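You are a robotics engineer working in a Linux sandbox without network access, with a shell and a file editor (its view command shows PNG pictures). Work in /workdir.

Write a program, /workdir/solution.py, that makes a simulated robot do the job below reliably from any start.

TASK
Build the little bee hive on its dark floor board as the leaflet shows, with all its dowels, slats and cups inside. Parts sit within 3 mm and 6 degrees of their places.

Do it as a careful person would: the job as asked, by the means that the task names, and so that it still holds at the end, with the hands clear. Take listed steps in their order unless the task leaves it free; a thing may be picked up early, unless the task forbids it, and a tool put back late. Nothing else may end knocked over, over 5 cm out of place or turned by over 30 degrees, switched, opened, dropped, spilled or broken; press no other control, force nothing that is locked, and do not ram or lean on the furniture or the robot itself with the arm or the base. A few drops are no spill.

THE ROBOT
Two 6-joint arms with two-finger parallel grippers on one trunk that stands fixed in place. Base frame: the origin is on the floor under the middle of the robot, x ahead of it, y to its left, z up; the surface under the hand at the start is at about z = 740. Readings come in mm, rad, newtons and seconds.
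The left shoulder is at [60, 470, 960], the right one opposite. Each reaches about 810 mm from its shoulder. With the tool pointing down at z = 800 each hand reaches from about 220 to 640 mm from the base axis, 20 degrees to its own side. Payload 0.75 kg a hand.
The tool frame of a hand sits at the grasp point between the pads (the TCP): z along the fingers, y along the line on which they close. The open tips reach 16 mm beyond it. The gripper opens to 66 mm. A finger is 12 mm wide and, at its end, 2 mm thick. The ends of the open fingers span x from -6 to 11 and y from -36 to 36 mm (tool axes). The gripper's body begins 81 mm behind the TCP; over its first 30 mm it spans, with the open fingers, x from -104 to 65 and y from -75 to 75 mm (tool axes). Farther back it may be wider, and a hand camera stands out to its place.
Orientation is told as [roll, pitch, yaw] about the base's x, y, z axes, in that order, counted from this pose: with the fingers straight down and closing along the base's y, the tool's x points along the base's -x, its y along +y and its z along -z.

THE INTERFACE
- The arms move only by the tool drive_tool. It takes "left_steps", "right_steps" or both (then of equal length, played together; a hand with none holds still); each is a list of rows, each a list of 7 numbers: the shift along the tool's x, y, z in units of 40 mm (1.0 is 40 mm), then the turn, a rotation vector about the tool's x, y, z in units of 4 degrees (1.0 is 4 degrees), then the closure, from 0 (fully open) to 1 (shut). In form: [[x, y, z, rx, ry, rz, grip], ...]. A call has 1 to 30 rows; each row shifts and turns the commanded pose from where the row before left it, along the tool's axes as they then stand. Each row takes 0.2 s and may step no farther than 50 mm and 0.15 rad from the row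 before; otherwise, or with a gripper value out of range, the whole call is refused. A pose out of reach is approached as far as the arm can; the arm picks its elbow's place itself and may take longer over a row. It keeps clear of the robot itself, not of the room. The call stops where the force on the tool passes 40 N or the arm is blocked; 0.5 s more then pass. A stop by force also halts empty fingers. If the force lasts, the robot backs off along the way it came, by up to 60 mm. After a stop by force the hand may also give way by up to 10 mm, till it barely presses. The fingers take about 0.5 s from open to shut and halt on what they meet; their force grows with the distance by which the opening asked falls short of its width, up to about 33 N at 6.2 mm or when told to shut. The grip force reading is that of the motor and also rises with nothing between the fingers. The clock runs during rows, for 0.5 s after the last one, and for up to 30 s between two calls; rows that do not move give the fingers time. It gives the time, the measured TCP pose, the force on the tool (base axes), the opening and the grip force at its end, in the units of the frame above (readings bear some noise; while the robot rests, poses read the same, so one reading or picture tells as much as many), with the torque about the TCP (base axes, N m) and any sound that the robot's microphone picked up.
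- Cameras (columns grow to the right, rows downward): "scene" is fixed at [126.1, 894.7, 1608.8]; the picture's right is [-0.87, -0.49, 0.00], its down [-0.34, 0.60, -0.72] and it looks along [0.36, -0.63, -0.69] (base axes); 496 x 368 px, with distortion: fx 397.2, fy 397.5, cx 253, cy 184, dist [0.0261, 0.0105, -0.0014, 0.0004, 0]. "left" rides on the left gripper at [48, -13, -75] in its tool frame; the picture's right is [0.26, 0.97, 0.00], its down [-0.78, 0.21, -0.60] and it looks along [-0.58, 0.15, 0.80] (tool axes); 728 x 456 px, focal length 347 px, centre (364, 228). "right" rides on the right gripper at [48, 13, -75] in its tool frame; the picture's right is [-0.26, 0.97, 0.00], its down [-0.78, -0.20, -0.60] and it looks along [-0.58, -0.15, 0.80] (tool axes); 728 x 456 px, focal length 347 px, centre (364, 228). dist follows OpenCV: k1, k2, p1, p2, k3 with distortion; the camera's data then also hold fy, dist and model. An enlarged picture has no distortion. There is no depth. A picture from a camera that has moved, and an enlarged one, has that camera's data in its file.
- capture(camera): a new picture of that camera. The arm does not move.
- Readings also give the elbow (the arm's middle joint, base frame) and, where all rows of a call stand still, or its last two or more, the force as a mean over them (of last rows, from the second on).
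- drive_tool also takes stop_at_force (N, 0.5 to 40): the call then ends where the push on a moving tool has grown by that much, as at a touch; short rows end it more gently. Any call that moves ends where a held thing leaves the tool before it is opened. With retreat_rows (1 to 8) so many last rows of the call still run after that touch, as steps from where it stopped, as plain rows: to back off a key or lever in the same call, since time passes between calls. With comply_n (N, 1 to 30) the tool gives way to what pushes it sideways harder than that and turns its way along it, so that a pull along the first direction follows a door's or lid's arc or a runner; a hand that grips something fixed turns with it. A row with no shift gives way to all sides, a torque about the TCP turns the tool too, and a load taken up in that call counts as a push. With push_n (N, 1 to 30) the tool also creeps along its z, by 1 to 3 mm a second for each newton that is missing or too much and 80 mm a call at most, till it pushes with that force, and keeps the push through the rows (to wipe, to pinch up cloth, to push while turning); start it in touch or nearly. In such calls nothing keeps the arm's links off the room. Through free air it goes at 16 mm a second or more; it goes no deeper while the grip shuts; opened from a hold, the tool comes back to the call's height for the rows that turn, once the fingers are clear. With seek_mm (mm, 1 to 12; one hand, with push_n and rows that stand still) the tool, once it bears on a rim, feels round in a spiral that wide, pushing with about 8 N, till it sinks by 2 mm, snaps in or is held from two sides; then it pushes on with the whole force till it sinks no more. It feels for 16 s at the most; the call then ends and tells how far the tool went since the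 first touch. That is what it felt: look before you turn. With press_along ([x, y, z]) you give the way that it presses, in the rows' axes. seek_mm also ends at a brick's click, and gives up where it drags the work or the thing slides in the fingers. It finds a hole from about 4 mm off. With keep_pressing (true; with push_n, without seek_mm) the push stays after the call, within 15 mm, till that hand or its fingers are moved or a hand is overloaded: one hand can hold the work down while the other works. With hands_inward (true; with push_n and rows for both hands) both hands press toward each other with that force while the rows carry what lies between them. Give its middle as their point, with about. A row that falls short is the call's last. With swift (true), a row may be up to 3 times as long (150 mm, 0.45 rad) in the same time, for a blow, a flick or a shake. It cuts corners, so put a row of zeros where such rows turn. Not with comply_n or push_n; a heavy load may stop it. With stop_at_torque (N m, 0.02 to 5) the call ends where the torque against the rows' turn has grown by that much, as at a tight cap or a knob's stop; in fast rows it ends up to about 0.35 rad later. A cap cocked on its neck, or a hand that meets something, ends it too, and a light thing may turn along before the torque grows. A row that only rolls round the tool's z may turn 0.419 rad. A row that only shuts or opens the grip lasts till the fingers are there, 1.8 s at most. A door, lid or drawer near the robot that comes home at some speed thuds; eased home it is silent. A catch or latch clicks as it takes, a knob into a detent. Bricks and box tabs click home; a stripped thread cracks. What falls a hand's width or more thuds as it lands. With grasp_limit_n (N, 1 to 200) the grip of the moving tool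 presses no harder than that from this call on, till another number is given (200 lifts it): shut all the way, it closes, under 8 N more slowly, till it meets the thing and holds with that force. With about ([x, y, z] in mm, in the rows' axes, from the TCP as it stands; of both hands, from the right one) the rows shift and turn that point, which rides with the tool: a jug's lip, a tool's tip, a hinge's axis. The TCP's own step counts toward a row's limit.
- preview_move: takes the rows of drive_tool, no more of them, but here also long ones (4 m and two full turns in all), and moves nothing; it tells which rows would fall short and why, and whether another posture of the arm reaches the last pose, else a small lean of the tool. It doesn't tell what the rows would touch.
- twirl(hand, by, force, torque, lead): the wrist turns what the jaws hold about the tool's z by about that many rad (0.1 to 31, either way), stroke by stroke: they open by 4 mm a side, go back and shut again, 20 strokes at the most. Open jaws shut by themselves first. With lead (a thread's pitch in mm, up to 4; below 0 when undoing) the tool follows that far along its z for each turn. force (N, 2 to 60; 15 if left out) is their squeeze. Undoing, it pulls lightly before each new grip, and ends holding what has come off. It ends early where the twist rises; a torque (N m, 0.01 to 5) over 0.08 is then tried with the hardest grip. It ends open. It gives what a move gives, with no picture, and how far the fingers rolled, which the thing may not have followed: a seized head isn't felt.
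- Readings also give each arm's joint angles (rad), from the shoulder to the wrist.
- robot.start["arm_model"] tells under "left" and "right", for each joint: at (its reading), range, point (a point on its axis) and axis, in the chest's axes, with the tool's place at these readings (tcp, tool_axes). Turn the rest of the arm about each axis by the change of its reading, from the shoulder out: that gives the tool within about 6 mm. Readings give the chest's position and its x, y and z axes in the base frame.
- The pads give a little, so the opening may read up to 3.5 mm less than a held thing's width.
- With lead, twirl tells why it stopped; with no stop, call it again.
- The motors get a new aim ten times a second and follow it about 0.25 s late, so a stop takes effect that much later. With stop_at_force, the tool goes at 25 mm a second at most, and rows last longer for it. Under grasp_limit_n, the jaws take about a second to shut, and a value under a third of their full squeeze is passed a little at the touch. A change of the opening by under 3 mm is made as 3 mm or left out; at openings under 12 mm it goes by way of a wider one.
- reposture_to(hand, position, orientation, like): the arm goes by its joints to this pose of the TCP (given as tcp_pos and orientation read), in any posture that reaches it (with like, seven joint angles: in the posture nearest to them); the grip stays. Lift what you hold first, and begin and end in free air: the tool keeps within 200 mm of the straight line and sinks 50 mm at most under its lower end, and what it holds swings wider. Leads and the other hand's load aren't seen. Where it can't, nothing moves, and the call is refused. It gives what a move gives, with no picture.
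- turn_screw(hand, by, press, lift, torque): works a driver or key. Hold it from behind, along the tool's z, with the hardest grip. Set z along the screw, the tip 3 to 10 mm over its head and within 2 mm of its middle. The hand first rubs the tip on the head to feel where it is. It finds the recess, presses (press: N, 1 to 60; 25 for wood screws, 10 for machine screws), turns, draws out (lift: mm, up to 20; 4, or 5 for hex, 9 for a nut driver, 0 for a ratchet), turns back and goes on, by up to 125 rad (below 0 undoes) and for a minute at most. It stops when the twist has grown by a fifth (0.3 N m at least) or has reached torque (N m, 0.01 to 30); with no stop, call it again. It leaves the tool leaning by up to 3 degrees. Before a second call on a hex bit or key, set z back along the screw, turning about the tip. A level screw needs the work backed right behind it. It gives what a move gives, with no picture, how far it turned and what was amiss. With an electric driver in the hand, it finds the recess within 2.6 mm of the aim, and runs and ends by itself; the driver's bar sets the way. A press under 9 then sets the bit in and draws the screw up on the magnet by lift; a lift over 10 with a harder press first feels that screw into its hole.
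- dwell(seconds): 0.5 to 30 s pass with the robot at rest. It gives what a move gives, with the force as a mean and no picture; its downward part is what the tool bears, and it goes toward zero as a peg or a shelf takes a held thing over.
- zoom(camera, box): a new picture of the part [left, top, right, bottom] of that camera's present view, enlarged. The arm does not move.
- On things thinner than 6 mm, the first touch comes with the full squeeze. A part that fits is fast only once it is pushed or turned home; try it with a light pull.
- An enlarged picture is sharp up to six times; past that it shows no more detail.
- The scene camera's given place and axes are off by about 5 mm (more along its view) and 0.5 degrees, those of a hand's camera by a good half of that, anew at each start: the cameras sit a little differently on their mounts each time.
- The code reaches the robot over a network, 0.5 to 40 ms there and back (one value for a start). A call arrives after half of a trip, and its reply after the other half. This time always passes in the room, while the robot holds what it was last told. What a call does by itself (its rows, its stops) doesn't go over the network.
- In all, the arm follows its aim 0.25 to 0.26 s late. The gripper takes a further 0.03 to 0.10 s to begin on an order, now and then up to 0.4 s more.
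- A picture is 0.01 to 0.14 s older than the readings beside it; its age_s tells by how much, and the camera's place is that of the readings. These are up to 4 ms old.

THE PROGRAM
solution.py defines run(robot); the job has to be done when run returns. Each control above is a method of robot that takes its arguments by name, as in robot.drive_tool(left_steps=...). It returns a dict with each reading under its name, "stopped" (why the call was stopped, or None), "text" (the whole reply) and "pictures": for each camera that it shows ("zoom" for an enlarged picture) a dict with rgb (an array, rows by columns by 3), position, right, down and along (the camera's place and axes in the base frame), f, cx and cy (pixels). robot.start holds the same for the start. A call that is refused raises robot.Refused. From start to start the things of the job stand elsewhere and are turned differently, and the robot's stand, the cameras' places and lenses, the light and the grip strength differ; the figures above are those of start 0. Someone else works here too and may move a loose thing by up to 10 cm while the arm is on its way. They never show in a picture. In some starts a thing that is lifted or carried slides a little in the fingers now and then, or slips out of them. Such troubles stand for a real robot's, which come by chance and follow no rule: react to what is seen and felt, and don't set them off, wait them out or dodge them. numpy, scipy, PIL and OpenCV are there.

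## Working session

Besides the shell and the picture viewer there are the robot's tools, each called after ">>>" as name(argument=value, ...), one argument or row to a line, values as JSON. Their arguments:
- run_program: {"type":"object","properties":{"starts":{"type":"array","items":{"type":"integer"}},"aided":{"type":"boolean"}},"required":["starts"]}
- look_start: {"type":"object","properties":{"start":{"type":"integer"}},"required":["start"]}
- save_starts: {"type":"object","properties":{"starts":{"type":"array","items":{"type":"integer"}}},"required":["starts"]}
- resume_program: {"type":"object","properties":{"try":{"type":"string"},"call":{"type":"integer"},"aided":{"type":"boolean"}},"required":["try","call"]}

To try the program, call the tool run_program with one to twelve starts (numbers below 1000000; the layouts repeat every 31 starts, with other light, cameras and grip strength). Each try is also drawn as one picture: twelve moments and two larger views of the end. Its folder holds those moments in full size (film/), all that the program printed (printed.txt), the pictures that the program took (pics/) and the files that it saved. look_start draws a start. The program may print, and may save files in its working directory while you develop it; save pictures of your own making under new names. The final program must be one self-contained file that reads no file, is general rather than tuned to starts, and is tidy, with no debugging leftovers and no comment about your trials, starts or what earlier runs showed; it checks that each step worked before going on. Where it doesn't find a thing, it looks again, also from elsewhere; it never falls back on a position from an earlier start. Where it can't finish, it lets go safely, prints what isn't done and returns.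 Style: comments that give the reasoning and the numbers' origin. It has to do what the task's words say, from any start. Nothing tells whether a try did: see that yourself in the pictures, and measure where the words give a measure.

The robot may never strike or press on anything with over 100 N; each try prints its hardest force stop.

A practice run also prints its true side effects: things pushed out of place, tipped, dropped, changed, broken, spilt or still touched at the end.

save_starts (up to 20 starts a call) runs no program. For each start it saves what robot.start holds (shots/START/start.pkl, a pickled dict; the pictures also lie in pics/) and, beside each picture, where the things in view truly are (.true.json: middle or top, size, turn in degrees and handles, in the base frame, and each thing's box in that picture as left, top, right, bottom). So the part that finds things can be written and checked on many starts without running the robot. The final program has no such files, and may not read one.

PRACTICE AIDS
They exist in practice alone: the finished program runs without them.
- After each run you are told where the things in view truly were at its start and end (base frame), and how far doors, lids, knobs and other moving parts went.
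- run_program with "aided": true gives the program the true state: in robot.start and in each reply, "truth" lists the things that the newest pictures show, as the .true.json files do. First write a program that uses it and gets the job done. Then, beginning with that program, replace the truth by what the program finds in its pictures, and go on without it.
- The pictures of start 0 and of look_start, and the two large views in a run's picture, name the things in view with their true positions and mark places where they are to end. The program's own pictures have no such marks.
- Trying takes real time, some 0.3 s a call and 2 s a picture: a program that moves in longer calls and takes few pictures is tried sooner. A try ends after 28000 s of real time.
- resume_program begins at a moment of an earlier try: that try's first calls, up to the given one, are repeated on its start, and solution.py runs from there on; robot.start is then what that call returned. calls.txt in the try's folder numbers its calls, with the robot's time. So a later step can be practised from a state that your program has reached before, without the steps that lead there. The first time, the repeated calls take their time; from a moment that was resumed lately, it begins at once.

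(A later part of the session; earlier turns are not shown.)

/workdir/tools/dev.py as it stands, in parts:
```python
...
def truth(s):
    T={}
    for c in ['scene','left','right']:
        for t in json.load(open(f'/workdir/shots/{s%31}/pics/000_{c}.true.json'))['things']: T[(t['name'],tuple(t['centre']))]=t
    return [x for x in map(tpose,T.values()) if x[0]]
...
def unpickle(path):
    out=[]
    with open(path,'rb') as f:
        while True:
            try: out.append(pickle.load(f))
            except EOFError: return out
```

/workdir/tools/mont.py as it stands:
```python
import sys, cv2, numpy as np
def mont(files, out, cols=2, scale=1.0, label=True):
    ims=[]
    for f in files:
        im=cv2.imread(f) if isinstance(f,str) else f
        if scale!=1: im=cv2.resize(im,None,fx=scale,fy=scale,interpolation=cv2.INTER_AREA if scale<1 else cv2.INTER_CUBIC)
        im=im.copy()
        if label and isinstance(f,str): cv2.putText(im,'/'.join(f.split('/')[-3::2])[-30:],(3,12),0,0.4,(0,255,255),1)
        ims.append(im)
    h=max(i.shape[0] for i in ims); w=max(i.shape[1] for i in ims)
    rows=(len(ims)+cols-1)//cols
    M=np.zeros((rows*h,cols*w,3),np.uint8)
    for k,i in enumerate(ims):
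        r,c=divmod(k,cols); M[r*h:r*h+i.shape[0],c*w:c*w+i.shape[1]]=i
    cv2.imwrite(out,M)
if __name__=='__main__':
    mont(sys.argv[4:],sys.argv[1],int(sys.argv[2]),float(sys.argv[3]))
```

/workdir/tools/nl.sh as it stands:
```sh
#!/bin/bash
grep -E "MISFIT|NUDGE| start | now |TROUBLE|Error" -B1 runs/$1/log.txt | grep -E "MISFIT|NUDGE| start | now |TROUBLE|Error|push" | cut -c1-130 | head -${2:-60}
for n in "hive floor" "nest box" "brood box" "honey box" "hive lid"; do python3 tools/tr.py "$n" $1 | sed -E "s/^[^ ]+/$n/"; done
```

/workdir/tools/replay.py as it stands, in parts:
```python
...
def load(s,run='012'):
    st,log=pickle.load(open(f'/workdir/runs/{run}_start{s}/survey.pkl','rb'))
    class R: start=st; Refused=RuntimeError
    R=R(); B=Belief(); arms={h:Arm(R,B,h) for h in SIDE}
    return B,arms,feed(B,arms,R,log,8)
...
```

```bash
cd /workdir && cat src/c_shapes.py src/h_plan.py
```

```text
# ---------------------------------------------------------------------------------------------
# The parts.  Each part's frame is as it sits in the finished hive: the origin is under its
# middle, x points to the back, z up.  Sizes were measured in enlarged pictures.
# ---------------------------------------------------------------------------------------------

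# Colours as log(red / green), log(blue / green) and log brightness, each less that of the grey
# table: the mean and the spread that they show in pictures.
PAINTS = dict(
    wood=((0.26, -0.30, 0.0), (0.07, 0.06, 0.35)), dark=((0.28, -0.20, -0.18), (0.06, 0.07, 0.35)),
    pale=((0.12, -0.24, 0.15), (0.06, 0.07, 0.35)), bamboo=((0.0, -0.37, 0.2), (0.08, 0.12, 0.35)),
    blue=((-0.5, 0.47, -0.4), (0.2, 0.17, 0.6)), yellow=((0.15, -1.05, -0.25), (0.1, 0.35, 0.6)),
    white=((-0.02, 0.04, 0.1), (0.06, 0.06, 0.4)), green=((-0.57, -0.34, -0.25), (0.15, 0.15, 0.6)),
    red=((0.9, -0.11, -0.55), (0.22, 0.15, 0.6)), orange=((0.5, -0.9, -0.55), (0.15, 0.33, 0.7)),
    brown=((0.33, -0.11, -0.5), (0.07, 0.07, 0.35)), paper=((-0.02, 0.04, 0.45), (0.06, 0.06, 0.2)))


def grid(x0, x1, y0, y1, z0, z1, pitch):
    """Points that fill a block, a face or a line, at most pitch apart."""
    axes = [np.linspace(a, b, int(np.ceil(abs(b - a) / pitch)) + 1) for a, b in ((x0, x1), (y0, y1), (z0, z1))]
    return np.stack(np.meshgrid(*axes), -1).reshape(-1, 3)


def square(x, y, z, pitch):
    """Points on the level outline of a rectangle that reaches x and y from the middle."""
    return np.vstack([grid(*sides, z, z, pitch) for k in (-1, 1)
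                      for sides in ((-x, x, k * y, k * y), (k * x, k * x, -y, y))])


def ring(r, z, count):
    a = np.arange(count) * 2 * np.pi / count
    return np.c_[r * np.cos(a), r * np.sin(a), z + 0 * a]


class Shape:
    """A part's sharp edges (as points 1 mm apart), its colours and its bulk (blocks and barrels)."""

    def __init__(self):
        self.points, self.tangents = np.zeros((0, 3)), np.zeros((0, 3))
        self.marks = np.zeros(0, bool)      # edges that tell the part's front, or where it ends
        self.small = np.zeros(0, bool)      # holes, notches and the like
        self.blocks, self.barrels = np.zeros((0, 2, 3)), []
        self.pieces = []                    # the corners of each block and barrel
        self.cloud = np.zeros((0, 3))       # points all over the underside
        self.skin = []                      # paint, points, their normal or None, weight
        self.clarity = 1.0                  # how much of its edges shows, against the other parts'

    @property
    def big(self):
        return len(self.points) > 800

    def paint(self, name, points, normal=None, weight=1.0):
        """Points of this colour; with a weight below 0, points beside the part that aren't."""
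        self.skin.append((name, points, normal, weight))
        return self

    def add(self, points, tangents, mark):
        self.points = np.vstack([self.points, points])
        self.tangents = np.vstack([self.tangents, np.broadcast_to(tangents, points.shape)])
        self.marks = np.r_[self.marks, np.full(len(points), mark)]
        self.small = np.r_[self.small, np.full(len(points), len(points) < 50)]
        return self

    def line(self, a, b, mark=False):
        a, b = np.array(a, float), np.array(b, float)
        length = norm(b - a)
        along = np.arange(1.0, length - 0.9)            # corners are rounded: leave them out
        return self.add(a + along[:, None] * (b - a) / length, (b - a) / length, mark)

    def outline(self, corners, mark=False):
        for a, b in zip(corners, corners[1:] + corners[:1]):
            self.line(a, b, mark)
        return self

    def rect(self, x0, x1, y0, y1, z, mark=False):
        return self.outline([(x0, y0, z), (x1, y0, z), (x1, y1, z), (x0, y1, z)], mark)

    def circle(self, centre, r, mark=False, axis=2):
        out = np.roll(ring(1, 0, max(int(2 * np.pi * r), 48)), axis - 2, axis=1)
        return self.add(centre + r * out, np.cross(np.eye(3)[axis], out), mark)

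    def wires(self, x0, x1, y0, y1, z0, z1, mark=False):
        for x, y in itertools.product((x0, x1), (y0, y1)):
            self.line((x, y, z0), (x, y, z1), mark)
        return self.rect(x0, x1, y0, y1, z0, mark).rect(x0, x1, y0, y1, z1, mark)

    def bulk(self, x0, x1, y0, y1, z0, z1):
        self.blocks = np.concatenate([self.blocks, [np.sort([(x0, y0, z0), (x1, y1, z1)], 0)]])
        self.pieces.append(grid(x0, x1, y0, y1, z0, z1, 1000))
        self.cloud = np.vstack([self.cloud, grid(x0, x1, y0, y1, z0, z0, 12)])
        return self

    def block(self, *sides, mark=False):
        return self.bulk(*sides).wires(*sides, mark=mark)

    def barrel(self, r, z0, z1):
        self.barrels.append((r, z0, z1))
        self.pieces.append(np.vstack([ring(r, z0, 12), ring(r, z1, 12)]))
        self.cloud = np.vstack([self.cloud, ring(r, z0, 8)])
        return self

    def edges(self, eye):
        """Points and tangents of all edges, with the outlines of round things as seen from eye."""
        points, tangents = [self.points], [self.tangents]
        for r, z0, z1 in self.barrels:
            z = np.arange(z0 + 0.5, z1, 0.7)
            half = np.arccos(min(r / max(norm(eye[:2]), 1e-6), 1))
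            for a in np.arctan2(eye[1], eye[0]) + np.array([-half, half]):
                points.append(np.c_[r * np.cos(a) + 0 * z, r * np.sin(a) + 0 * z, z])
                tangents.append(np.tile(UP, (len(z), 1)))
        extra = (0, sum(map(len, points[1:])))
        return (np.vstack(points), np.vstack(tangents), np.pad(self.marks, extra),
                np.pad(self.small, extra, constant_values=True))

    def hides(self, points, eye, slack=0.35):
        """Which points have this shape between them and the eye (all in the shape's frame)."""
        ray = eye - points
        ray[np.abs(ray) < 1e-9] = 1e-9
        hidden = np.zeros(len(points), bool)
        if len(self.blocks):
            sides = self.blocks + np.array([slack, -slack])[:, None]
            t = (sides[:, :, None] - points) / ray
            enter, leave = t.min(1).max(-1), t.max(1).min(-1)
            hidden |= (np.maximum(enter, 0) < np.minimum(leave, 1)).any(0)
        for r, z0, z1 in self.barrels:
            t = np.clip((np.array([[z0 + slack], [z1 - slack]]) - points[:, 2]) / ray[:, 2], 0, 1)
            nearest = -(points[:, :2] * ray[:, :2]).sum(1) / (ray[:, :2] ** 2).sum(1)
            nearest = np.clip(nearest, t.min(0), t.max(0))
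            hidden |= (t[0] != t[1]) & (norm(points[:, :2] + nearest[:, None] * ray[:, :2], axis=1) < r - slack)
        return hidden


FLOOR_H, NEST_H, BROOD_H, HONEY_H = 30.0, 60.0, 50.0, 45.0
HOLES, HOLE_R = [(-45, 70), (-45, -70)], 5.4        # for the dowels, alike on all three levels
NOTCHES = (36, 0, -36)                              # for the slats, in the nest box
CUP_SEATS, HONEY_FLOOR = [(-12, 27), (-12, -27)], 12.0
LID_PLUG, LID_TOP = 6.0, 22.0


def box_shape(height, colour, notches=()):
    """A frame, 160 mm square, of 20 mm walls."""
    s = Shape().wires(-80, 80, -80, 80, 0, height)
    s.paint("wood", square(73, 73, height, 18)).paint("wood", square(88, 88, height, 22), weight=-0.6)
    for k in (-1, 1):
        s.bulk(60 * k, 80 * k, -80, 80, 0, height).bulk(-80, 80, 60 * k, 80 * k, 0, height)
        s.paint(colour, grid(80 * k, 80 * k, -66, 66, 12, height - 12, 40), (k, 0, 0), 0.5)
        s.paint(colour, grid(-66, 66, 80 * k, 80 * k, 12, height - 12, 40), (0, k, 0), 0.5)
    wall = [(60, 60)]
    for y in notches:
        wall += [(60, y + 6.5), (70.7, y + 6.5), (70.7, y - 6.5), (60, y - 6.5)]
    wall.append((60, -60))
    return s.outline([(k * x, k * y, height) for k in (1, -1) for x, y in wall])


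def make_shapes():
    floor = Shape().block(-110, 95, -100, 100, 0, FLOOR_H)
    nest = box_shape(NEST_H, "blue", NOTCHES).rect(-60, 60, -60, 60, 0).circle((-80, 0, 21.6), 4.5, True, axis=0)
    brood = box_shape(BROOD_H, "yellow").rect(-60, 60, -60, 60, 0)
    for shape, top in ((floor, FLOOR_H), (nest, NEST_H), (brood, BROOD_H)):
        for x, y in HOLES:
            shape.circle((x, y, top), HOLE_R, mark=True)
    honey = box_shape(HONEY_H, "white").bulk(-60, 60, -60, 60, 0, HONEY_FLOOR)
    honey.rect(42.5, 52, -45, 45, HONEY_FLOOR, mark=True)
    for x, y in CUP_SEATS:
        honey.circle((x, y, HONEY_FLOOR), 15, mark=True)
    lid = Shape().block(-80, 80, -80, 80, LID_PLUG, LID_TOP).bulk(-60, 60, -60, 60, 0, LID_PLUG)
    lid.circle((0, 0, LID_TOP), 7.5)
    tray = Shape().block(-40, 40, -90, 90, 0, 18).rect(-2.7, 2.7, -74.5, -34.5, 18, mark=True)
    rest = Shape()
    for k in (-1, 1):
        nest.block(-90, -86, k * 13.7, k * 26.3, 0, 30, mark=True).bulk(-86, -80, k * 20.5, k * 26.3, 0, 30)
        lid.block(k * 41.5, k * 58.5, -69.5, 69.5, LID_TOP, 39, mark=True)
        rest.block(k * 40, k * 50, -60, 60, 0, 12)
        for y in (-0.5, 35, 70.5):
            tray.circle((k * 20, y, 18), HOLE_R, mark=True)
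    plate = Shape().block(-2.5, 2.5, -20, 20, 0, 50).bulk(-17.5, -2.5, -4, 4, 14, 22)
    plate.circle((-17.5, 0, 18), 5, mark=True, axis=0).circle((-2.5, 0, 18), 5, mark=True, axis=0)
    dowel = Shape().barrel(5, 3, 27).circle((0, 0, 30), 3.3).circle((0, 0, 0), 3.3)
    cup = Shape().barrel(14, 0, 26).circle((0, 0, 0), 14).circle((0, 0, 26), 14).circle((0, 0, 26), 12)
    bung = Shape().barrel(7, 0, 14).barrel(12, 15, 26).circle((0, 0, 0), 7)
    bung.circle((0, 0, 15), 11.8).circle((0, 0, 27), 11.3)
    lid.clarity = bung.clarity = 0.85       # both are dark, with rounded edges
    slat = Shape().block(-70, 70, -6, 6, 0, 8)
    slat.marks, rest.marks = np.abs(slat.points[:, 0]) == 70, np.abs(rest.points[:, 1]) == 60
    leaflet = Shape().outline([(0, -212.5, 0), (0, 212.5, 0), (142, 212.5, 265), (142, -212.5, 265)])
    for x in range(0, 142, 8):
        leaflet.bulk(x, 200, -212, 212, x * 1.87, (x + 8) * 1.87)
    for colour, sides in (("green", (14, 32, -160, -122)), ("paper", (3, 3, -205, 205)),
                          ("paper", (136, 136, -205, 40)), ("paper", (10, 130, 208, 208))):
        leaflet.paint(colour, grid(*sides, 0, 0, 14) @ [[1, 0, 1.87], [0, 1, 0], [0, 0, 0]], (-0.88, 0, 0.47))
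    for shape, colour, inside, beside in (
            (floor, "dark", grid(-102, 87, -92, 92, 30, 30, 32), square(112, 110, 15, 28) - [7.5, 0, 0]),
            (lid, "green", grid(-72, 72, -72, 72, 22, 22, 25), square(92, 92, 14, 24)),
            (tray, "pale", grid(-33, 33, -83, 83, 18, 18, 24), square(50, 100, 9, 20)),
            (slat, "bamboo", grid(-65, 65, 0, 0, 7, 7, 10), square(80, 15, 4, 20)),
            (plate, "red", grid(0, 0, -15, 15, 6, 44, 10), square(0, 27, 25, 54)),
            (cup, "orange", np.vstack([ring(10, 10, 6), ring(10, 22, 6)]), ring(28, 13, 8)),
            (bung, "brown", np.vstack([ring(7, 18, 6), ring(7, 26, 6)]), ring(22, 20, 8)),
            (dowel, "pale", grid(0, 0, 0, 0, 5, 27, 4), ring(12, 20, 8))):
        shape.paint(colour, inside).paint(colour, beside, weight=-0.7)
    return dict(floor=floor, nest=nest, brood=brood, honey=honey, lid=lid, plate=plate, dowel=dowel, cup=cup,
                bung=bung, slat=slat, tray=tray, rest=rest, leaflet=leaflet)


SHAPES = make_shapes()


class Part(Frame):
    def __init__(self, belief, kind, parent, local, sigma):
        super().__init__(belief, parent, local, sigma)
        self.kind, self.shape = kind, SHAPES.get(kind)
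        self.built = kind == "floor"    # belongs to the hive
        self.lost = False               # isn't where it is believed to be


def pieces_of(parts):
    return [apply(T, piece) for part in parts for T in [part.T] for piece in part.shape.pieces]


class Relief:
    """How high things stand, as a map with a pixel to the mm.  The hand always comes from above,
    so where it clears this map it also clears all on its way down."""

    CORNER, SIZE = np.array([0, -900]), np.array([1150, 1950])
    STAND = grid(0, 186, -900, 1050, TABLE, 843, 2000)      # the robot's own, as preview_move tells of it

    def __init__(self, pieces):
        self.pieces, self.maps = sorted([self.STAND, *pieces], key=lambda piece: piece[:, 2].max()), {}

    def height(self, points, margin=0):
        """The highest top within margin mm of each point."""
        if margin not in self.maps:
            image = self.maps[margin] = np.full(self.SIZE[::-1], TABLE, np.float32)
            for piece in self.pieces:
                hull = cv2.convexHull(np.round(piece[:, :2] - self.CORNER).astype(np.int32))
                cv2.fillConvexPoly(image, hull, piece[:, 2].max())
                cv2.polylines(image, [hull], True, piece[:, 2].max(), max(2 * margin, 1))
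        ij = np.clip(points[..., :2] - self.CORNER + 0.5, 0, self.SIZE - 1).astype(np.int32)
        return self.maps[margin][ij[..., 1], ij[..., 0]]

    def headroom(self, T, cloud, margin):
        """For each pose, how far the cloud is above all that lies within margin mm of it."""
        room = [(points[..., 2] - self.height(points, margin)).min(-1)
                for k in range(0, len(T), 500) for points in [apply(T[k:k + 500], cloud)]]
        return np.concatenate(room or [[]])

    def settle(self, T, shape):
        """Where a part comes to rest if it falls at T: on the plane that holds its middle lowest."""
        heights = self.height(apply(on_table(T), shape.cloud), 1) - shape.cloud[:, 2]
        plane = np.c_[np.ones(len(heights)), shape.cloud[:, :2]]
        z, dx, dy = linprog([1, 0, 0], -plane, -heights, bounds=[(TABLE, None), (-0.5, 0.5), (-0.5, 0.5)]).x
        return upright(*T[:2, 3], z, yaw_of(T)) @ twist([0, 0, 0, np.arctan(dy), -np.arctan(dx), 0])



# ---------------------------------------------------------------------------------------------
# Planning: which hand takes a part how, where it sets it down on the way, and the arm's route
# ---------------------------------------------------------------------------------------------

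def filled(corners, pitch):
    """Points about pitch apart throughout the convex hull of the corners, the corners among them."""
    s = np.linspace(0, 1, 25)[:, None, None, None]
    points = np.vstack([corners, (s * corners + (1 - s) * corners[:, None]).reshape(-1, 3)])
    return np.vstack([corners, points[np.unique(np.round(points / pitch), axis=0, return_index=True)[1]]])


def shell(corners, pitch):
    """Points on the faces of a block."""
    points = grid(*np.c_[corners.min(0), corners.max(0)].ravel(), pitch)
    return points[((points == corners.min(0)) | (points == corners.max(0))).any(1)]


FINGER_CLOUD = np.vstack([filled(FINGER[0], 6), filled(FINGER[1], 16)])
BODY_CLOUD = np.vstack([shell(corners, 20) for corners in BODY])


def finger_cloud(gap):
    return np.vstack([(FINGER_CLOUD + [0, gap / 2, 0]) * [1, k, 1] for k in (-1, 1)])


def hand_cloud(arm):
    """Points all over the hand and under what it holds, in the tool frame."""
    held = [apply(arm.held.local, arm.held.shape.cloud)] if arm.held else []
    return np.vstack([finger_cloud(arm.gap), BODY_CLOUD, *held])


TILTS = rad([-20, -10, 0, 10, 20, 28, 35, 41, 46, 50, 54])


class Handling:
    """How a kind of part is taken.

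    The fingers close level, across a width, at one of the places (x, y and the heading of the
    tool's tilt), and their lowest corner stays at the height low; the pads bear on the part inset
    mm from their tips.  The part looks the same in so many turns about its upright axis.
    """

    def __init__(self, kind, width, places, low, inset, turns, kg=0.0):
        self.width, self.opening, self.kg = width, width + 14, kg
        self.turns, self.fingers = turn(2, np.arange(turns) * 2 * np.pi / turns), finger_cloud(self.opening)
        x, y, heading, cost, tilt = np.array([(*place, tilt) for place in places for tilt in TILTS]).T
        R = pointing(heading, tilt)
        G = pose(R, np.c_[x, y, 0 * x] - R @ [TIP_X, 0, TIP_Z - inset])
        G[:, 2, 3] += low - apply(G, FINGER[0])[..., 2].min(1)
        alone = Relief([piece + [500, 0, TABLE] for piece in SHAPES[kind].pieces])
        fits = alone.headroom(shift(500, 0, TABLE) @ G, BODY_CLOUD, 4) > 4
        # Tilted a little, the camera gets the best look under the fingers.
        self.grasps, self.costs = G[fits], (cost + ((tilt - 0.25) / 0.6) ** 2)[fits]


def walls(at, quarters, costs=(0, 0, 0, 0), nearer=(0, 22)):
    """Places on walls this far from the middle, counted from the one at the back.  A place nearer
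    to the hand than the wall's middle gains reach, but the weight then twists the pads."""
    return [(at * np.cos(a) - d * np.cos(heading), at * np.sin(a) - d * np.sin(heading), heading, costs[k] + d / 6)
            for k in quarters for a in [k * np.pi / 2] for heading in (a - np.pi / 2, a + np.pi / 2) for d in nearer]


MIDDLE, AROUND = [(0, 0, 0, 0)], 24
HANDLING = {kind: Handling(kind, *how) for kind, how in dict(
    nest=(20, walls(70, range(4), (1, 0, 1, 0)), NEST_H - 24, 14, 1, 0.3),      # notched walls hold less well
    brood=(20, walls(70, range(4)), BROOD_H - 24, 14, 1, 0.25),
    honey=(20, walls(70, range(4)), HONEY_H - 24, 14, 1, 0.3),
    lid=(17, walls(50, (0,)), LID_TOP + 2.5, 8, 2, 0.26),
    plate=(5, walls(0, (0,), nearer=(0,)), 41, 4, 1),
    slat=(12, [(x, 0, 0, abs(x) / 40) for x in (0, -20, -35)], 2.5, 4, 2),
    dowel=(10, MIDDLE, 18, 5, AROUND),
    cup=(28, MIDDLE, 12, 6, AROUND),
    bung=(24, MIDDLE, 17, 5, AROUND)).items()}
RELAY_COST = 4.0
LEVER = 80.0            # a box's turn counts by how far it moves the dowels, which are about this far out


def awkwardness(arm, hand, T, relief, lift):
    """For tool poses, how near they come to the arm's limits and to things; inf if too near."""
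    near = norm(T[:, :3, 3] - HAND * T[:, :3, 2] - arm.base.T[:3, 3], axis=1) < 610
    room = np.full(len(T), -1.0)
    room[near] = np.minimum(*(slack(arm.joints_for(shift(z=z) @ T[near])) for z in (0, lift)))
    cost = np.where(room > 0.02, 3 * np.maximum(1 - room / 0.35, 0) ** 2, np.inf)
    for cloud, margin, least, penalty in ((hand, 2, 0.5, np.inf), (BODY_CLOUD, 10, 5, np.inf),
                                          (hand, 7, 0.5, 1.5), (BODY_CLOUD, 20, 18, 1.5)):
        left = np.flatnonzero(np.isfinite(cost))
        cost[left[relief.headroom(T[left], cloud, margin) < least]] += penalty
    return cost


class Stances:
    """What each hold (a hand and a grasp) costs with the part at each of some poses, at the best
    of the turns that look the same."""

    def __init__(self, arms, how, poses, relief, lift=30, holds=True):
        self.poses = poses[:, None] @ how.turns
        costs = np.full((*self.poses.shape[:2], len(arms), len(how.grasps)), np.inf)
        for k, tried in enumerate(np.broadcast_to(holds, costs[0, 0].size).reshape(len(arms), -1)):
            T = self.poses[:, :, None] @ how.grasps[tried]
            cost = awkwardness(arms[k], how.fingers, T.reshape(-1, 4, 4), relief, lift)
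            costs[:, :, k, tried] = cost.reshape(T.shape[:3]) + how.costs[tried]
        costs = costs.reshape(*self.poses.shape[:2], -1)
        self.turn, self.cost = costs.argmin(1), costs.min(1)

    def pose(self, place, hold):
        return self.poses[place, self.turn[place, hold]]


class Leg:
    """One pick and place: the hand, the tool's pose on the part, and the part's pose at the end."""

    def __init__(self, arm, grasp, end, final, cost):
        self.arm, self.grasp, self.end, self.final, self.cost = arm, grasp, end, final, cost


def free_spots(bench, part, relief):
    """Poses at which the part would stand free on the table, and a cost for those with little room."""
    how, corners = HANDLING[part.kind], np.vstack(part.shape.pieces)
    size = np.ptp(corners[:, :2], axis=0).min()
    spots = grid(200, 750, -650, 750, TABLE, TABLE, 12 if size > 100 else 24)
    spots = spots[(spots[:, :2] @ bench.area[:, :2].T + bench.area[:, 2]).max(1) < -35]
    spots = spots[relief.height(spots, int(size / 2) + 8) == TABLE]
    yaws = yaw_of(bench.all("floor")[0].T) + np.arange(AROUND // len(how.turns)) * 2 * np.pi / AROUND
    T = (pose(p=spots)[:, None] @ turn(2, yaws)).reshape(-1, 4, 4)
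    foot = grid(*np.c_[corners.min(0), corners.max(0)][:2].ravel(), 0, 0, 12)
    T = T[relief.headroom(T, foot, 10) >= 0]
    # Where few turns fit, a pose is rare and comes first; among the rest, chance thins them out.
    _, spot, fits = np.unique(T[:, :2, 3], axis=0, return_inverse=True, return_counts=True)
    T = T[np.argsort(fits[spot.ravel()] * bench.rng.random(len(T)))]
    return T, np.where(relief.headroom(T, foot, 22) >= 0, 0, 1.5)


def plan_leg(bench, part, goal, lift, relays=2, chance=0):
    """The first leg of the cheapest way to bring the part to the goal.  Chance adds up to so
    much to the cost of each hold, so that one that has failed isn't tried over and over."""
    arms, how, relief = list(bench.arms.values()), HANDLING[part.kind], bench.relief([part])
    start = Stances(arms, how, part.T[None], relief)
    start.cost += chance * bench.rng.random(start.cost.shape)
    end = Stances(arms, how, goal[None], relief, lift)
    to_go, via = end.cost[0], np.full(end.cost.shape[1], -1)
    for count in range(1, relays + 1):
        if (start.cost[0] + to_go).min() <= count * RELAY_COST + 3 * count - 2 + start.cost.min() + end.cost.min():
            break
        holds = np.isfinite(start.cost[0]) | np.isfinite(end.cost[0]) | (count > 1)
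        spots, tight = (x[:300000 // len(how.turns) // holds.sum()] for x in free_spots(bench, part, relief))
        if len(spots):
            spots, to_go, via = Stances(arms, how, spots, relief, holds=holds), end.cost[0], 0 * via - 1
            for _ in range(count):
                onward = spots.cost + (RELAY_COST + tight + (spots.cost + to_go).min(1))[:, None]
                via = np.where(onward.min(0) < to_go, onward.argmin(0), via)
                to_go = np.minimum(onward.min(0), to_go)
    hold = np.argmin(start.cost[0] + to_go)
    cost = start.cost[0, hold] + to_go[hold]
    if not np.isfinite(cost):
        raise Trouble("no hand can bring the %s to its place" % part.kind)
    # The grasp is told on the part as it is known, so the end is turned back by as much.
    spin = inv(part.T) @ start.pose(0, hold)
    there = end.pose(0, hold) if via[hold] < 0 else spots.pose(via[hold], hold)
    arm, grasp = divmod(hold, len(how.grasps))
    return Leg(arms[arm], spin @ how.grasps[grasp], there @ inv(spin), via[hold] < 0, cost)


def misfits(boxes, floor):
    """How each box stands against the floor board: x, y, and its turn in mm at LEVER from its middle."""
    T = inv(floor.T) @ np.array([box.T for box in boxes])
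    return np.c_[T[:, :2, 3], LEVER * yaw_of(T)]


def lacking(boxes, floor, ways):
    """How far the first box should go along each way.  Those on it ride along and may go too far,
    which matters most toward the back: no hand reaches round to push from there."""
    lack = -misfits(boxes, floor) @ ways.T / (ways * ways).sum(-1)
    return lack[0] - (lack[0] - lack.min(0)) * np.where(ways[..., 0] > 0.5, 0.5, 0.15)


def plan_nudge(bench, boxes, floor):
    """The best push of the shut fingertips on a side of the first box, if one is worth while.  Gives
    the arm and, in the box's frame, the tool's pose at the touch and the way that the box will go."""
    side, along, swing, tilt = np.array(list(itertools.product(
        rad([0, 90, 180, 270]), range(-60, 61, 20), rad(range(-60, 61, 12)), rad(range(20, 75, 10))))).T
    # Pushed off its middle, a box turns too: its friction acts about 90 mm out.
    box, ways = boxes[0], np.c_[np.cos(side), np.sin(side), -along * LEVER / 90 ** 2]
    gain = lacking(boxes, floor, ways) * norm(ways, axis=1)
    R, corners = pointing(swing, tilt), np.vstack(fingers(0))
    ahead = R[:, 0] @ corners.T
    leads = ahead.max(1) > ahead[:, corners[:, 2] < TIP_Z].max(1) + 6       # only the very tips may touch
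    tip = (R @ corners[ahead.argmax(1), :, None])[..., 0]
    face = turn(2, side) @ shift(-80, along, box.shape.blocks[0, :, 2].mean())
    good = np.flatnonzero(leads & (gain > 1.1))
    near = box.T @ (face @ shift(x=-5) @ pose(R, -tip))[good]
    options = [(cost + abs(swing[k]) - 3 * gain[k], k, arm) for arm in bench.arms.values()
               for k, cost in zip(good, awkwardness(arm, finger_cloud(0), near, bench.relief(), 30)) if cost < np.inf]
    if options:
        _, k, arm = min(options, key=lambda option: option[0])
        note("NUDGE", box.kind, arm.hand, np.degrees([side[k], swing[k], tilt[k]]), along[k], "gain %.1f" % gain[k])
        return arm, face[k] @ pose(R[k], -tip[k]), ways[k]


def route(arm, goal, relief):
    """Joint angles to pass on the way to the goal's: straight, or by way of poses farther up and in."""
    cloud = hand_cloud(arm)

    def retreats(q):
        T = arm.tool_at(q)
        out = (T[:3, 3] - arm.base.T[:3, 3]) * [1, 1, 0]
        moves = [up * UP - back * out / norm(out) for up in (30, 70, 120, 180, 250) for back in (0, 50, 120, 200)
                 if norm(out) - back > 230]
        found = arm.joints_for(pose(p=np.reshape(moves, (-1, 3))) @ T)
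        return [q, *found[(slack(found) > 0) & (np.abs(found - q).max(1) < 1.3)]]

    def length(a, b):
        return norm((b - a) * [450, 450, 300, 150, 150, 100])

    def risk(a, b):
        """Grows with the way that is spent within 25 mm of something, or so low that a box that has
        been moved could be met, or with the part leaning; it is inf if the way touches something."""
        T = arm.tool_at(np.linspace(a, b, int(length(a, b) / 12) + 2))
        if relief.headroom(T[1:-1], cloud, 5).min(initial=9) < 1:
            return np.inf
        lean = lean_of(T @ arm.held.local) - lean_of(T[[0, -1]] @ arm.held.local).max() if arm.held else 0
        low = TABLE + NEST_H + 10 - apply(T, cloud)[..., 2].min(1)
        return length(a, b) * np.mean(np.clip(25 - relief.headroom(T, cloud, 25), 0, 40) / 2 + np.clip(low, 0, 10) / 4
                                      + 8 * np.maximum(lean - 0.15, 0))

    firsts = [(length(arm.q, q) + risk(arm.q, q), q) for q in retreats(arm.q)]
    lasts = [(length(q, goal) + risk(q, goal), q) for q in retreats(goal)]
    best, way = np.inf, None
    for least, a, b in sorted(((c + d + length(a, b), a, b) for c, a in firsts for d, b in lasts), key=lambda w: w[0]):
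        if least < best and (cost := least + risk(a, b)) < best:
            best, way = cost, [a, b, goal]
    if way is None:
        raise Trouble("there is no free way for the %s arm" % arm.hand)
    return way


def vantages(bench, arm, parts, at, distance, hands=()):
    """Tool poses from which the open hand's camera looks at a point, with their costs: how many mm
    of doubt a picture would leave of the parts' places, and a little for the arm's way."""
    out = at - arm.base.T[:3, 3]
    heading, tilt, side, row = np.array(list(itertools.product(
        np.arctan2(out[1], out[0]) + rad([-45, 0, 45]), rad(range(-25, 55, 15)), rad([-30, 0, 30]), (-0.45, -0.15)))).T
    R = rot(2, heading) @ rot(1, -tilt) @ rot(0, side) @ DOWN
    ahead = np.c_[0 * row, row, 1 + 0 * row] * (distance / np.hypot(1, row))[:, None]       # in the upper half
    T = pose(R, at - (R @ apply(arm.camera.local, ahead)[..., None])[..., 0])
    q, cloud = arm.joints_for(T), np.vstack([finger_cloud(FULL_GAP), BODY_CLOUD])
    good = (slack(q) > 0.08) & (bench.relief(hands=hands).headroom(T, cloud, 20) > 20)
    near = {p: p.T for p in bench.parts if p in parts or norm(p.T[:3, 3] - at) < 250}

    def doubt(part, T):
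        back, size = inv(T @ arm.camera.local), np.ptp(part.shape.points, axis=0).max() / 2
        e = Edges(arm.open_view, part, {p: back @ near[p] for p in near}, 8)
        J = e.slope(back @ near[part]) / e.noise[:, None]
        return np.sqrt(inv(J.T @ J / 4 + np.diag(spread(3, 3) ** -2)).diagonal() @ [1, 1, 4, size ** 2, size ** 2, 0])

    return [(sum(doubt(part, T) for part in parts) + 0.1 * norm(q - arm.q), T) for T, q in zip(T[good], q[good])]
```

```bash
cd /workdir && cat tools/score.py tools/tr.py; for r in 033_start38 033_start34 033_start65; do echo == $r; tools/nl.sh $r 40 | cut -c1-260; done
```

```text
import sys; sys.path.insert(0,'/workdir/tools')
from dev import *
# offsets of all parts from their places on the floor board, from the truth that an aided run logged
NAME={v:k for k,v in KIND.items()}
Z=dict(floor=0,nest=30,brood=90,honey=140,lid=179)
def score(run):
    S=[(c,T['things'] if isinstance(T,dict) else T) for c,T in unpickle('/workdir/runs/%s/truth.pkl'%run)]
    def at(name,upto=1e9,near=None):
        for c,T in S[::-1]:
            for t in T:
                if c<=upto and t['name']==name and (near is None or norm(tpose(t)[1][:3,3]-near)<9): return c,tpose(t)[1],t
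    n=at('nest box')[1]; F=at('hive floor')[1].copy() if at('hive floor') else shift(round(n[0,3]/50)*50,round((n[1,3]-20)/50)*50+20,740); F[0,3]+=0.25*(abs(F[0,3]%50-49.5)<.1)-0.25*(abs(F[0,3]%50-.5)<.1); out=[]; worst=0
    for kind,base,p in STEPS:
        goal=F@shift(*p)@shift(z=Z[base]); x=at(NAME[kind],near=goal[:3,3])
        if x is None: out.append('%s MISSING'%kind); worst=99; continue
        c,T,t=x
        if base!='floor':
            then=at(NAME[base],c); T=at(NAME[base])[1]@inv(then[1])@T
        d=T[:3,3]-goal[:3,3]; yaw=np.degrees(np.arctan(np.tan(yaw_of(T)-yaw_of(F)))) if kind not in('dowel','cup','bung') else 0
        worst=max(worst,norm(d)); out.append('%s%.1f%s'%(kind[:2],norm(d),'/%.0f°'%max(abs(yaw),t['tilt']) if max(abs(yaw),t['tilt'])>2.5 else ''))
    print('%-14s worst %.1f |'%(run,worst),*out)
for r in sys.argv[1:]: score(r)
import sys; sys.path.insert(0,'/workdir/tools')
from dev import *
import collections
def history(run):
    H=collections.defaultdict(list)
    for c,T in unpickle('/workdir/runs/%s/truth.pkl'%run):
        T=T['things'] if isinstance(T,dict) else T
        for t in T: H[t['name']].append((c,t))
    return H
if __name__=='__main__':
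  for run in sys.argv[2:]:
    H=history(run); last=None; out=[]
    for c,t in H[sys.argv[1]]:
        v=np.r_[t['centre'],t['yaw']]
        if last is None or np.abs(v-last).max()>.9: out.append('%d:%s'%(c,' '.join('%g'%x for x in (v if last is None else (v-first).round(1))))); first=v if last is None else first; last=v
    print(run,' | '.join(out)[:600])
== 033_start38
366 MISFIT [ 0.1 -0.9 -0.8]
604 MISFIT [-0.5 -0.5 -1.2] [-1.4  2.0 -1.1] [-2.2  3.1 -0.4]
604 NUDGE brood left [270.0   0.0  30.0] -60.0 gain 2.3
609  start [-1.5  1.8 -1.2] [-2.2  3.0 -0.5] lack 1.8
636 MISFIT [-0.5 -0.5 -1.3] [-1.2  0.6 -0.6] [-1.9  2.0  0.2]
636 NUDGE brood left [ 0.0  0.0 30.0] -60.0 gain 1.4
642  start [-1.0  0.6 -0.7] [-1.7  2.1  0.2] lack 1.1
658 MISFIT [-0.5 -0.6 -1.2] [-0.8  0.6 -0.5] [-1.4  2.0  0.5]
658 NUDGE honey left [270.0   0.0  30.0] 20.0 gain 2.1
663  start [-1.5  1.9  0.4] lack 1.9
686 MISFIT [-0.5 -0.5 -1.2] [-0.8  0.4 -0.5] [-1.3  0.5 -0.0]
756 MISFIT [-0.6 -0.6 -1.1] [-1.7 -0.2 -0.3] [-2.4  1.0  0.6] [-1.7  0.7  0.0]
756 NUDGE brood left [ 0.0  0.0 30.0] -20.0 gain 1.7
762  start [-1.4 -0.4 -0.4] [-2.3  0.9  0.6] [-1.5  0.7  0.0] lack 1.4
785 MISFIT [-0.6 -0.6 -1.0] [-1.1 -0.4 -0.4] [-1.7  0.9  0.6] [-1.1  0.7  0.0]
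785 NUDGE honey left [ 0.0  0.0 30.0] 20.0 gain 1.4
791  start [-1.8  0.8  0.6] [-1.0  0.5  0.1] lack 1.4
813 MISFIT [-0.6 -0.6 -1.0] [-1.0 -0.5 -0.3] [-0.7  0.7  0.4] [-0.1  0.3 -0.2]
hive floor 
nest box 3:635 286 770 168 | 131:-4 1 25 0 | 134:-93 -216 60 -258 | 137:-89 -215 46 -258 | 143:-91 -215 30 -258 | 172:-90 -215 30 -259 | 203:-92 -215 30 -258 | 255:-92 -214 30 -258 | 267:-93 -214 30 -258 | 273:-92 -214 30 -258 | 296:-93 -217 30 -259 | 347:-92 
brood box 3:519 529 765 -149 | 377:1 1 30 -1 | 379:28 -462 126 58 | 382:31 -460 106 59 | 388:29 -459 90 58 | 396:29 -459 90 59 | 585:28 -458 90 58 | 626:28 -459 90 58 | 648:29 -459 90 59 | 707:28 -460 90 59
honey box 3:593 -166 762 -6 | 455:0 0 28 0 | 457:-259 245 24 6 | 466:-256 243 0 6 | 473:-256 244 30 6 | 475:-43 236 174 -84 | 478:-46 237 156 -84 | 482:-46 238 141 -84 | 497:-44 237 140 -84 | 539:-45 237 140 -84 | 585:-47 239 140 -85 | 626:-47 238 140 -84 | 64
hive lid 3:567 -438 759 68 | 695:0 0 29 1 | 697:-21 509 204 22 | 700:-18 513 188 22 | 707:-19 508 180 22 | 713:-20 507 180 22 | 736:-21 508 180 22 | 775:-20 508 180 22 | 802:-19 508 180 22
== 033_start34
357 MISFIT [-0.4  0.5 -0.7]
361 TROUBLE something isn't where it was
593 MISFIT [-0.4  0.8 -1.0] [-1.7  1.7 -0.5] [-3.0  2.0 -0.5]
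593 NUDGE brood left [ 0.0  0.0 40.0] -40.0 gain 1.8
599  start [-1.5  1.8 -0.6] [-2.9  2.1 -0.6] lack 1.5
622 MISFIT [-0.4  0.8 -0.9] [-0.8  1.7 -0.3] [-1.9  2.0 -0.2]
622 NUDGE brood left [270.0   0.0  30.0] -20.0 gain 1.7
627  start [-0.8  1.7 -0.3] [-1.9  2.0 -0.2] lack 1.7
648 MISFIT [-0.4  0.6 -0.9] [-0.8  0.5 -0.2] [-1.5  0.7  0.3]
648 NUDGE honey left [ 0.0  0.0 30.0] 20.0 gain 1.5
654  start [-1.5  0.7  0.2] lack 1.4
673 MISFIT [-0.4  0.7 -0.9] [-0.4  0.6 -0.2] [ 0.1  0.8 -0.0]
741 MISFIT [-0.4  0.7 -0.9] [-0.7  0.6  0.0] [-0.9  0.5  0.4] [-0.1  0.4  0.1]
hive floor 
nest box 3:611 231 770 -5 | 134:2 -1 27 0 | 136:-69 -211 62 -86 | 139:-67 -211 44 -85 | 147:-66 -210 30 -85 | 154:-65 -211 30 -85 | 176:-65 -210 30 -85 | 226:-68 -210 30 -85 | 255:-67 -212 30 -86 | 283:-68 -214 30 -86 | 314:-68 -212 30 -86 | 320:-67 -213 30 -8
brood box 3:569 453 765 158 | 373:3 1 30 0 | 376:-23 -436 116 -249 | 379:-21 -430 106 -249 | 386:-20 -433 99 -249 | 390:-19 -429 109 -249 | 399:-22 -433 92 -249 | 412:-22 -433 90 -249 | 435:-21 -434 90 -248 | 573:-22 -433 90 -249 | 611:-21 -433 90 -249 | 637:-
honey box 3:582 -189 762 -94 | 470:-1 0 27 0 | 472:-36 208 175 4 | 475:-33 208 154 3 | 481:-35 208 140 3 | 489:-35 207 140 3 | 529:-36 208 140 4 | 535:-35 208 140 4 | 573:-36 209 140 3 | 611:-35 209 140 3 | 637:-35 208 140 4 | 662:-33 208 140 3 | 694:-34 208 1
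hive lid 3:626 -421 759 -67 | 682:-1 2 31 0 | 684:-77 442 202 -24 | 687:-74 445 196 -23 | 694:-77 441 180 -23 | 722:-77 440 180 -23
== 033_start65
357 MISFIT [-0.2 -0.6 -0.4]
366 TROUBLE the left arm was stopped: out of reach
583 MISFIT [-0.1 -0.5 -0.2] [-1.6  0.8 -0.6] [-2.8  2.2 -0.1]
583 NUDGE brood left [ 0.0  0.0 40.0] -40.0 gain 1.7
589  start [-1.4  0.8 -0.6] [-2.6  2.2 -0.2] lack 1.4
607 MISFIT [-0.0 -0.5 -0.3] [-0.8  0.6  0.0] [-1.9  2.0  0.3]
607 NUDGE honey left [270.0   0.0  30.0] 20.0 gain 2.0
612  start [-1.9  1.8  0.3] lack 1.8
629 MISFIT [-0.0 -0.5 -0.2] [-0.8  0.4 -0.0] [-1.5  0.6 -0.1]
629 NUDGE honey left [ 0.0  0.0 30.0] 0.0 gain 1.5
635  start [-1.4  0.5 -0.1] lack 1.4
653 MISFIT [-0.1 -0.5 -0.3] [-0.7  0.5  0.0] [-0.2  0.4 -0.1]
721 MISFIT [-0.1 -0.5 -0.4] [-1.4 -1.2 -0.1] [-2.5 -1.4 -0.1] [-1.6 -1.0 -0.3]
721 NUDGE brood left [ 0.0  0.0 30.0] 0.0 gain 1.4
727  start [-1.2 -1.2 -0.1] [-2.3 -1.4 -0.1] [-1.5 -1.0 -0.3] lack 1.2
744 MISFIT [-0.1 -0.4 -0.4] [-1.1 -1.1 -0.1] [-2.4 -1.2 -0.1] [-1.5 -1.0 -0.3]
744 NUDGE brood left [ 0.0  0.0 30.0] 0.0 gain 1.1
750  start [-1.0 -1.1 -0.1] [-2.2 -1.2 -0.1] [-1.4 -1.0 -0.3] lack 1.0
773 MISFIT [-0.1 -0.5 -0.5] [-0.7 -1.3 -0.1] [-1.8 -1.5 -0.1] [-1.0 -1.2 -0.4]
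773 NUDGE honey right [90.0  0.0 60.0] -20.0 gain 1.5
777  start [-1.9 -1.4 -0.2] [-1.0 -1.2 -0.4] lack 1.3
800 MISFIT [-0.0 -0.6 -0.5] [-0.7 -1.3 -0.1] [-1.8 -1.2 -0.0] [-0.9 -1.0 -0.2]
800 NUDGE honey left [ 0.0  0.0 30.0] 0.0 gain 1.4
804  start [-1.7 -1.1 -0.0] [-0.9 -1.0 -0.2] lack 1.3
828 MISFIT [-0.0 -0.6 -0.5] [-0.2 -1.0 -0.0] [-0.1 -1.2  0.0] [ 0.4 -1.1 -0.3]
hive floor 
nest box 3:611 231 770 -5 | 133:-2 0 26 0 | 135:-68 -212 63 -85 | 138:-66 -211 43 -85 | 142:-67 -210 30 -85 | 148:-65 -211 30 -85 | 170:-66 -210 30 -86 | 176:-65 -211 30 -85 | 219:-67 -210 30 -85 | 248:-68 -212 30 -85 | 282:-68 -214 30 -86 | 313:-68 -213 30 -8
brood box 3:569 453 765 158 | 376:0 -1 0 0 | 379:0 0 28 0 | 382:-23 -434 122 -248 | 385:-21 -435 104 -248 | 390:-21 -435 90 -248 | 396:-20 -434 90 -248 | 416:-21 -435 90 -248 | 442:-21 -434 90 -248 | 564:-22 -434 90 -249 | 597:-21 -434 90 -248 | 674:-22 -436 9
honey box 3:582 -189 762 -94 | 458:-2 -1 26 0 | 460:-40 209 172 4 | 463:-32 208 156 4 | 469:-34 207 140 4 | 564:-36 210 140 4 | 597:-35 210 140 4 | 619:-35 208 140 4 | 643:-34 208 140 4 | 674:-36 205 140 3 | 702:-36 206 140 4 | 763:-35 206 140 4 | 790:-35 207 
hive lid 3:626 -421 759 -67 | 662:-2 1 30 0 | 664:-77 443 205 -23 | 667:-75 444 191 -23 | 674:-79 438 180 -24 | 702:-79 438 180 -23 | 734:-79 439 180 -23 | 763:-78 438 180 -23 | 790:-78 439 180 -23 | 818:-77 439 180 -23
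```

```bash
cd /workdir && python3 - <<'E'
import sys,glob,os; sys.path.insert(0,'tools')
from dev import *
for d in sorted(glob.glob('runs/0[23]*')):
    p=d+'/truth.pkl'
    if not os.path.exists(p): continue
    H=[];last=None
    for c,T in unpickle(p):
        T=T['things'] if isinstance(T,dict) else T
        for t in T:
            if t['name']=='hive floor':
                v=(tuple(t['centre']),t['yaw'])
                if v!=last: H.append((c,v)); last=v
    if H: print(d,H[:12])
E
grep -l "hive floor" shots/*/pics/*.true.json | wc -l; python3 -c "
import json;d=json.load(open('/workdir/shots/0/pics/000_scene.true.json'));print([k for k in d]);print([t['name'] for t in d['things']]);print(json.dumps(d['things'][0]))
for k in d:
  if k!='things': print(k,json.dumps(d[k])[:1500])"
```

```text
runs/020_start14 [(24, ((543.0, 70.0, 755.0), -90.0))]
runs/020_start16 [(22, ((543.0, 70.0, 755.0), -90.0)), (258, ((542.0, 70.0, 755.0), -90.0))]
runs/020_start17 [(24, ((493.0, 170.0, 755.0), -90.0))]
runs/020_start3 [(82, ((543.0, 20.0, 755.0), -90.0)), (234, ((542.0, 20.0, 755.0), -90.0))]
runs/022_start4 [(636, ((542.0, -30.0, 755.0), -90.0)), (795, ((541.0, -30.0, 755.0), -90.0)), (922, ((542.0, -30.0, 755.0), -90.0)), (1141, ((541.0, -30.0, 755.0), -90.0))]
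runs/023_start4 [(636, ((542.0, -30.0, 755.0), -90.0))]
runs/026_start3 [(617, ((542.0, 20.0, 755.0), -90.0))]
runs/029_start45 [(26, ((543.0, 70.0, 755.0), -90.0)), (288, ((542.0, 71.0, 755.0), -90.0))]
runs/029_start50 [(101, ((543.0, 70.0, 755.0), -90.0)), (208, ((542.0, 70.0, 755.0), -90.0))]
runs/029_start79 [(26, ((493.0, 170.0, 755.0), -90.0))]
runs/031_start45 [(575, ((542.0, 71.0, 755.0), -90.0))]
runs/033_start45 [(26, ((543.0, 70.0, 755.0), -90.0)), (280, ((542.0, 70.0, 755.0), -90.0))]
0
['time_s', 'things']
['nest box', 'brood box', 'honey box', 'hive lid', 'hive dowel', 'hive dowel', 'hive dowel', 'hive dowel', 'hive dowel', 'hive dowel', 'entrance plate', 'bamboo slat', 'bamboo slat', 'bamboo slat', 'feeder cup', 'feeder cup']
{"name": "nest box", "centre": [560.0, 358.0, 770.0], "size": [160.0, 170.0, 60.0], "yaw": -83.0, "tilt": 0, "foot_top_z": [740.0, 800.0], "box": [168, 199, 249, 273]}
time_s 0.0
```

```bash
cd /workdir && p(){ echo "== $1"; awk -v a=$2 -v b=$3 '$1>=a && $1<=b' runs/$1/log.txt | grep -vE "confirm|score|slid" | cut -c1-170 | head -${4:-24}; }; p 033_start34 357 368; p 033_start65 357 374; p 033_start78 575 600 30; p 033_start35 200 228 30
```

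```text
== 033_start34
357   see inspect ne84/415 li97/52 br88/7 ho71/112 fl91/149 tr93/45 sl91/50 sl74/39 sl97/39 re83/129 pl79/114 do68/33 do63/35
357 MISFIT [-0.4  0.5 -0.7]
357 LEG brood left True tilt 20 [567.5 451.9 739.9] [546.5  17.9 830.2]
359 travel right 25 [-1.5  1.2 -0.3 -0.2 -0.2 -0.1]
360 travel left 16 [-0.5  2.4  4.2 -0.1 -0.3 -0.3]
361   see take_hold br21/292 tr39/85 do37/29
361   refit brood 54/295
361 TROUBLE something isn't where it was
363 travel left 16 [ 0.2 -0.9 -1.1 -0.2 -0.0 -0.0]
364   see search br93/265 bu90/52
364 LEG brood left True tilt 20 [567.6 451.8 739.9] [546.5  17.9 830.2]
365 travel left 16 [ 3.3 -0.2 15.8 -0.1 -1.7  0.1]
366   see take_hold br88/293 tr94/101 do66/33
368  near [-0.9  1.1 -4.5  0.1  0.4  0.1]
== 033_start65
357   see inspect ne82/413 li112/17 ho67/90 fl96/144 tr93/48 sl98/38 sl71/39 sl94/39 re82/135 pl81/113 cu90/9 do74/32 do71/35
357 MISFIT [-0.2 -0.6 -0.4]
357 LEG brood left True tilt 20 [568.7 448.0 739.9] [546.1  13.3 830.2]
359 travel right 25 [-0.9 -1.4  0.1  0.1 -0.2 -0.2]
360 travel left 16 [ 3.4 -1.0 14.7 -0.0 -1.8 -0.3]
361   see take_hold br20/289 tr38/122
361   refit brood 84/260
363  near [ 5.5  0.4 25.4  0.0 -2.6  0.4]
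364  near [ 5.8  1.4 25.1  0.2 -2.6 -0.1]
365  near [ 4.1  2.3 20.3  0.1 -2.2  0.1]
366    REPLY None left hand out of reach, approached as far as the arm can: row 1 (row 1: joint 2 at its end (1 is at the shoulder); short by 9.0 mm and 0.017 rad) | left
366 TROUBLE the left arm was stopped: out of reach
367 LEG brood left True tilt -10 [587.0 449.6 741.3] [546.1  13.3 830.2]
369 travel left 26 [ -7.1  -3.8 -45.0   0.1   4.7  -0.3]
370   see take_hold br12/265
370   refit brood 95/184
372  near [ -5.1  -0.3 -10.1  -0.3   1.5  -0.4]
373  near [-2.7  2.9  3.1  0.2  0.1  0.3]
374  near [-0.7 -0.4 -1.2  0.0 -0.0 -0.1]
== 033_start78
577 LEG cup left True tilt 28 [343.9 -34.5 740.0] [543.2  39.9 885.5]
578 travel right 25 [-2.1  0.4 -1.0 -0.0 -0.4 -0.1]
580 travel left 27 [ 2.4 -2.2  1.2  0.1  0.0  0.0]
581   see take_hold fl94/52 re73/136 cu81/121
583  near [-0.8  0.7 -1.8 -0.1 -0.0 -0.1]
585   see take_hold re52/60 cu74/170
585  down [-1.2  3.6 -4.5  0.3  0.3  0.2] [-1.5  1.3  2.6]
587  near [-0.1  1.7 -0.6  0.0 -0.1  0.1]
588  down [-0.8  3.4 -3.9  0.6  0.1  0.2] [-1.8  1.6  1.2]
590  near [-2.2  0.2  0.2 -0.0 -0.2  0.0]
591  down [-1.0  3.0 -2.5  0.2  0.2  0.3] [-0.5  1.4  1.6]
593  near [-1.8  0.8 -0.0 -0.1 -0.2  0.1]
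594  down [-2.3  2.9 -3.8  0.5  0.1  0.1] [-1.1  1.4  1.0]
595 TROUBLE the fingers don't get down round the cup
595 LEG cup left True tilt 28 [343.5 -35.5 740.1] [543.2  40.0 885.4]
596 travel left 3 [ 0.5 -0.6 -0.3 -0.1 -0.2  0.1]
597   see take_hold fl92/52 re73/135 cu79/124
599  near [-0.1  1.4  0.5 -0.1  0.1  0.1]
== 033_start35
200   see take_hold ne65/180 fl89/56 tr96/164 sl77/96 sl79/41 sl92/26 re81/67 pl83/129 cu84/12 do82/97
202  near [ 1.8  0.7  0.8 -0.1 -0.0  0.2]
204   see take_hold ne80/124 fl86/36 tr94/34 sl74/143 pl88/124 do77/77
204  down [-0.4 -1.5  0.2 -0.0 -0.1  0.0] [-1.3  4.1  1.9]
205  gap 10.9 [-1.0 -2.6  0.3 -0.3  0.1 -0.1]
207   see pick ne89/29 li93/103 fl91/39 tr96/133 sl78/91 sl87/62 sl92/40 re84/26 pl85/46 cu97/10 do80/119
207 CHECKPOINT picked t=299 cpu=37
208 travel left 18 [ 1.0 -1.5  4.3 -0.4 -0.2 -0.3]
209   see run ne32/288 ho27/124 sl80/91
209   see run ne38/285 ho30/121 sl80/91
209 TROUBLE the hive isn't where it was
210 travel left 17 [ 1.1  1.9 -0.5  0.1  0.1  0.3]
211   see set_down ne99/45 fl88/85 sl84/92
213  set [-1.3  2.0 -1.6  0.2  0.3  0.1] [-0.9  0.1  3.3]
218 travel left 21 [ 0.2  0.3 -0.1  0.1 -0.0  0.2]
219   see search ne70/130 br96/32 fl88/91 tr90/79 sl83/94 do76/53
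222 travel left 26 [ 1.3  1.5  0.2  0.0 -0.0  0.3]
223   see search ne54/104 br99/32 fl82/117 tr94/415 sl84/46 pl89/76 bu89/62 do92/21
223 FOUND slat [   0.1    1.0    0.1    0.0   -0.0 -179.9] [581.2 159.4 740.0] lean 0.0
224 travel left 22 [ 1.2  1.2 -0.3  0.1  0.2  0.2]
226 travel right 18 [-0.6  0.6 -0.8 -0.1  0.2  0.0]
227   see search ne77/63 ho93/279 fl94/73
227 LEG slat left True tilt 28 [581.2 159.4 740.0] [553.8  10.1 821.0]
228 travel right 18 [ 0.3  0.9 -1.1  0.4 -0.1  0.0]
```

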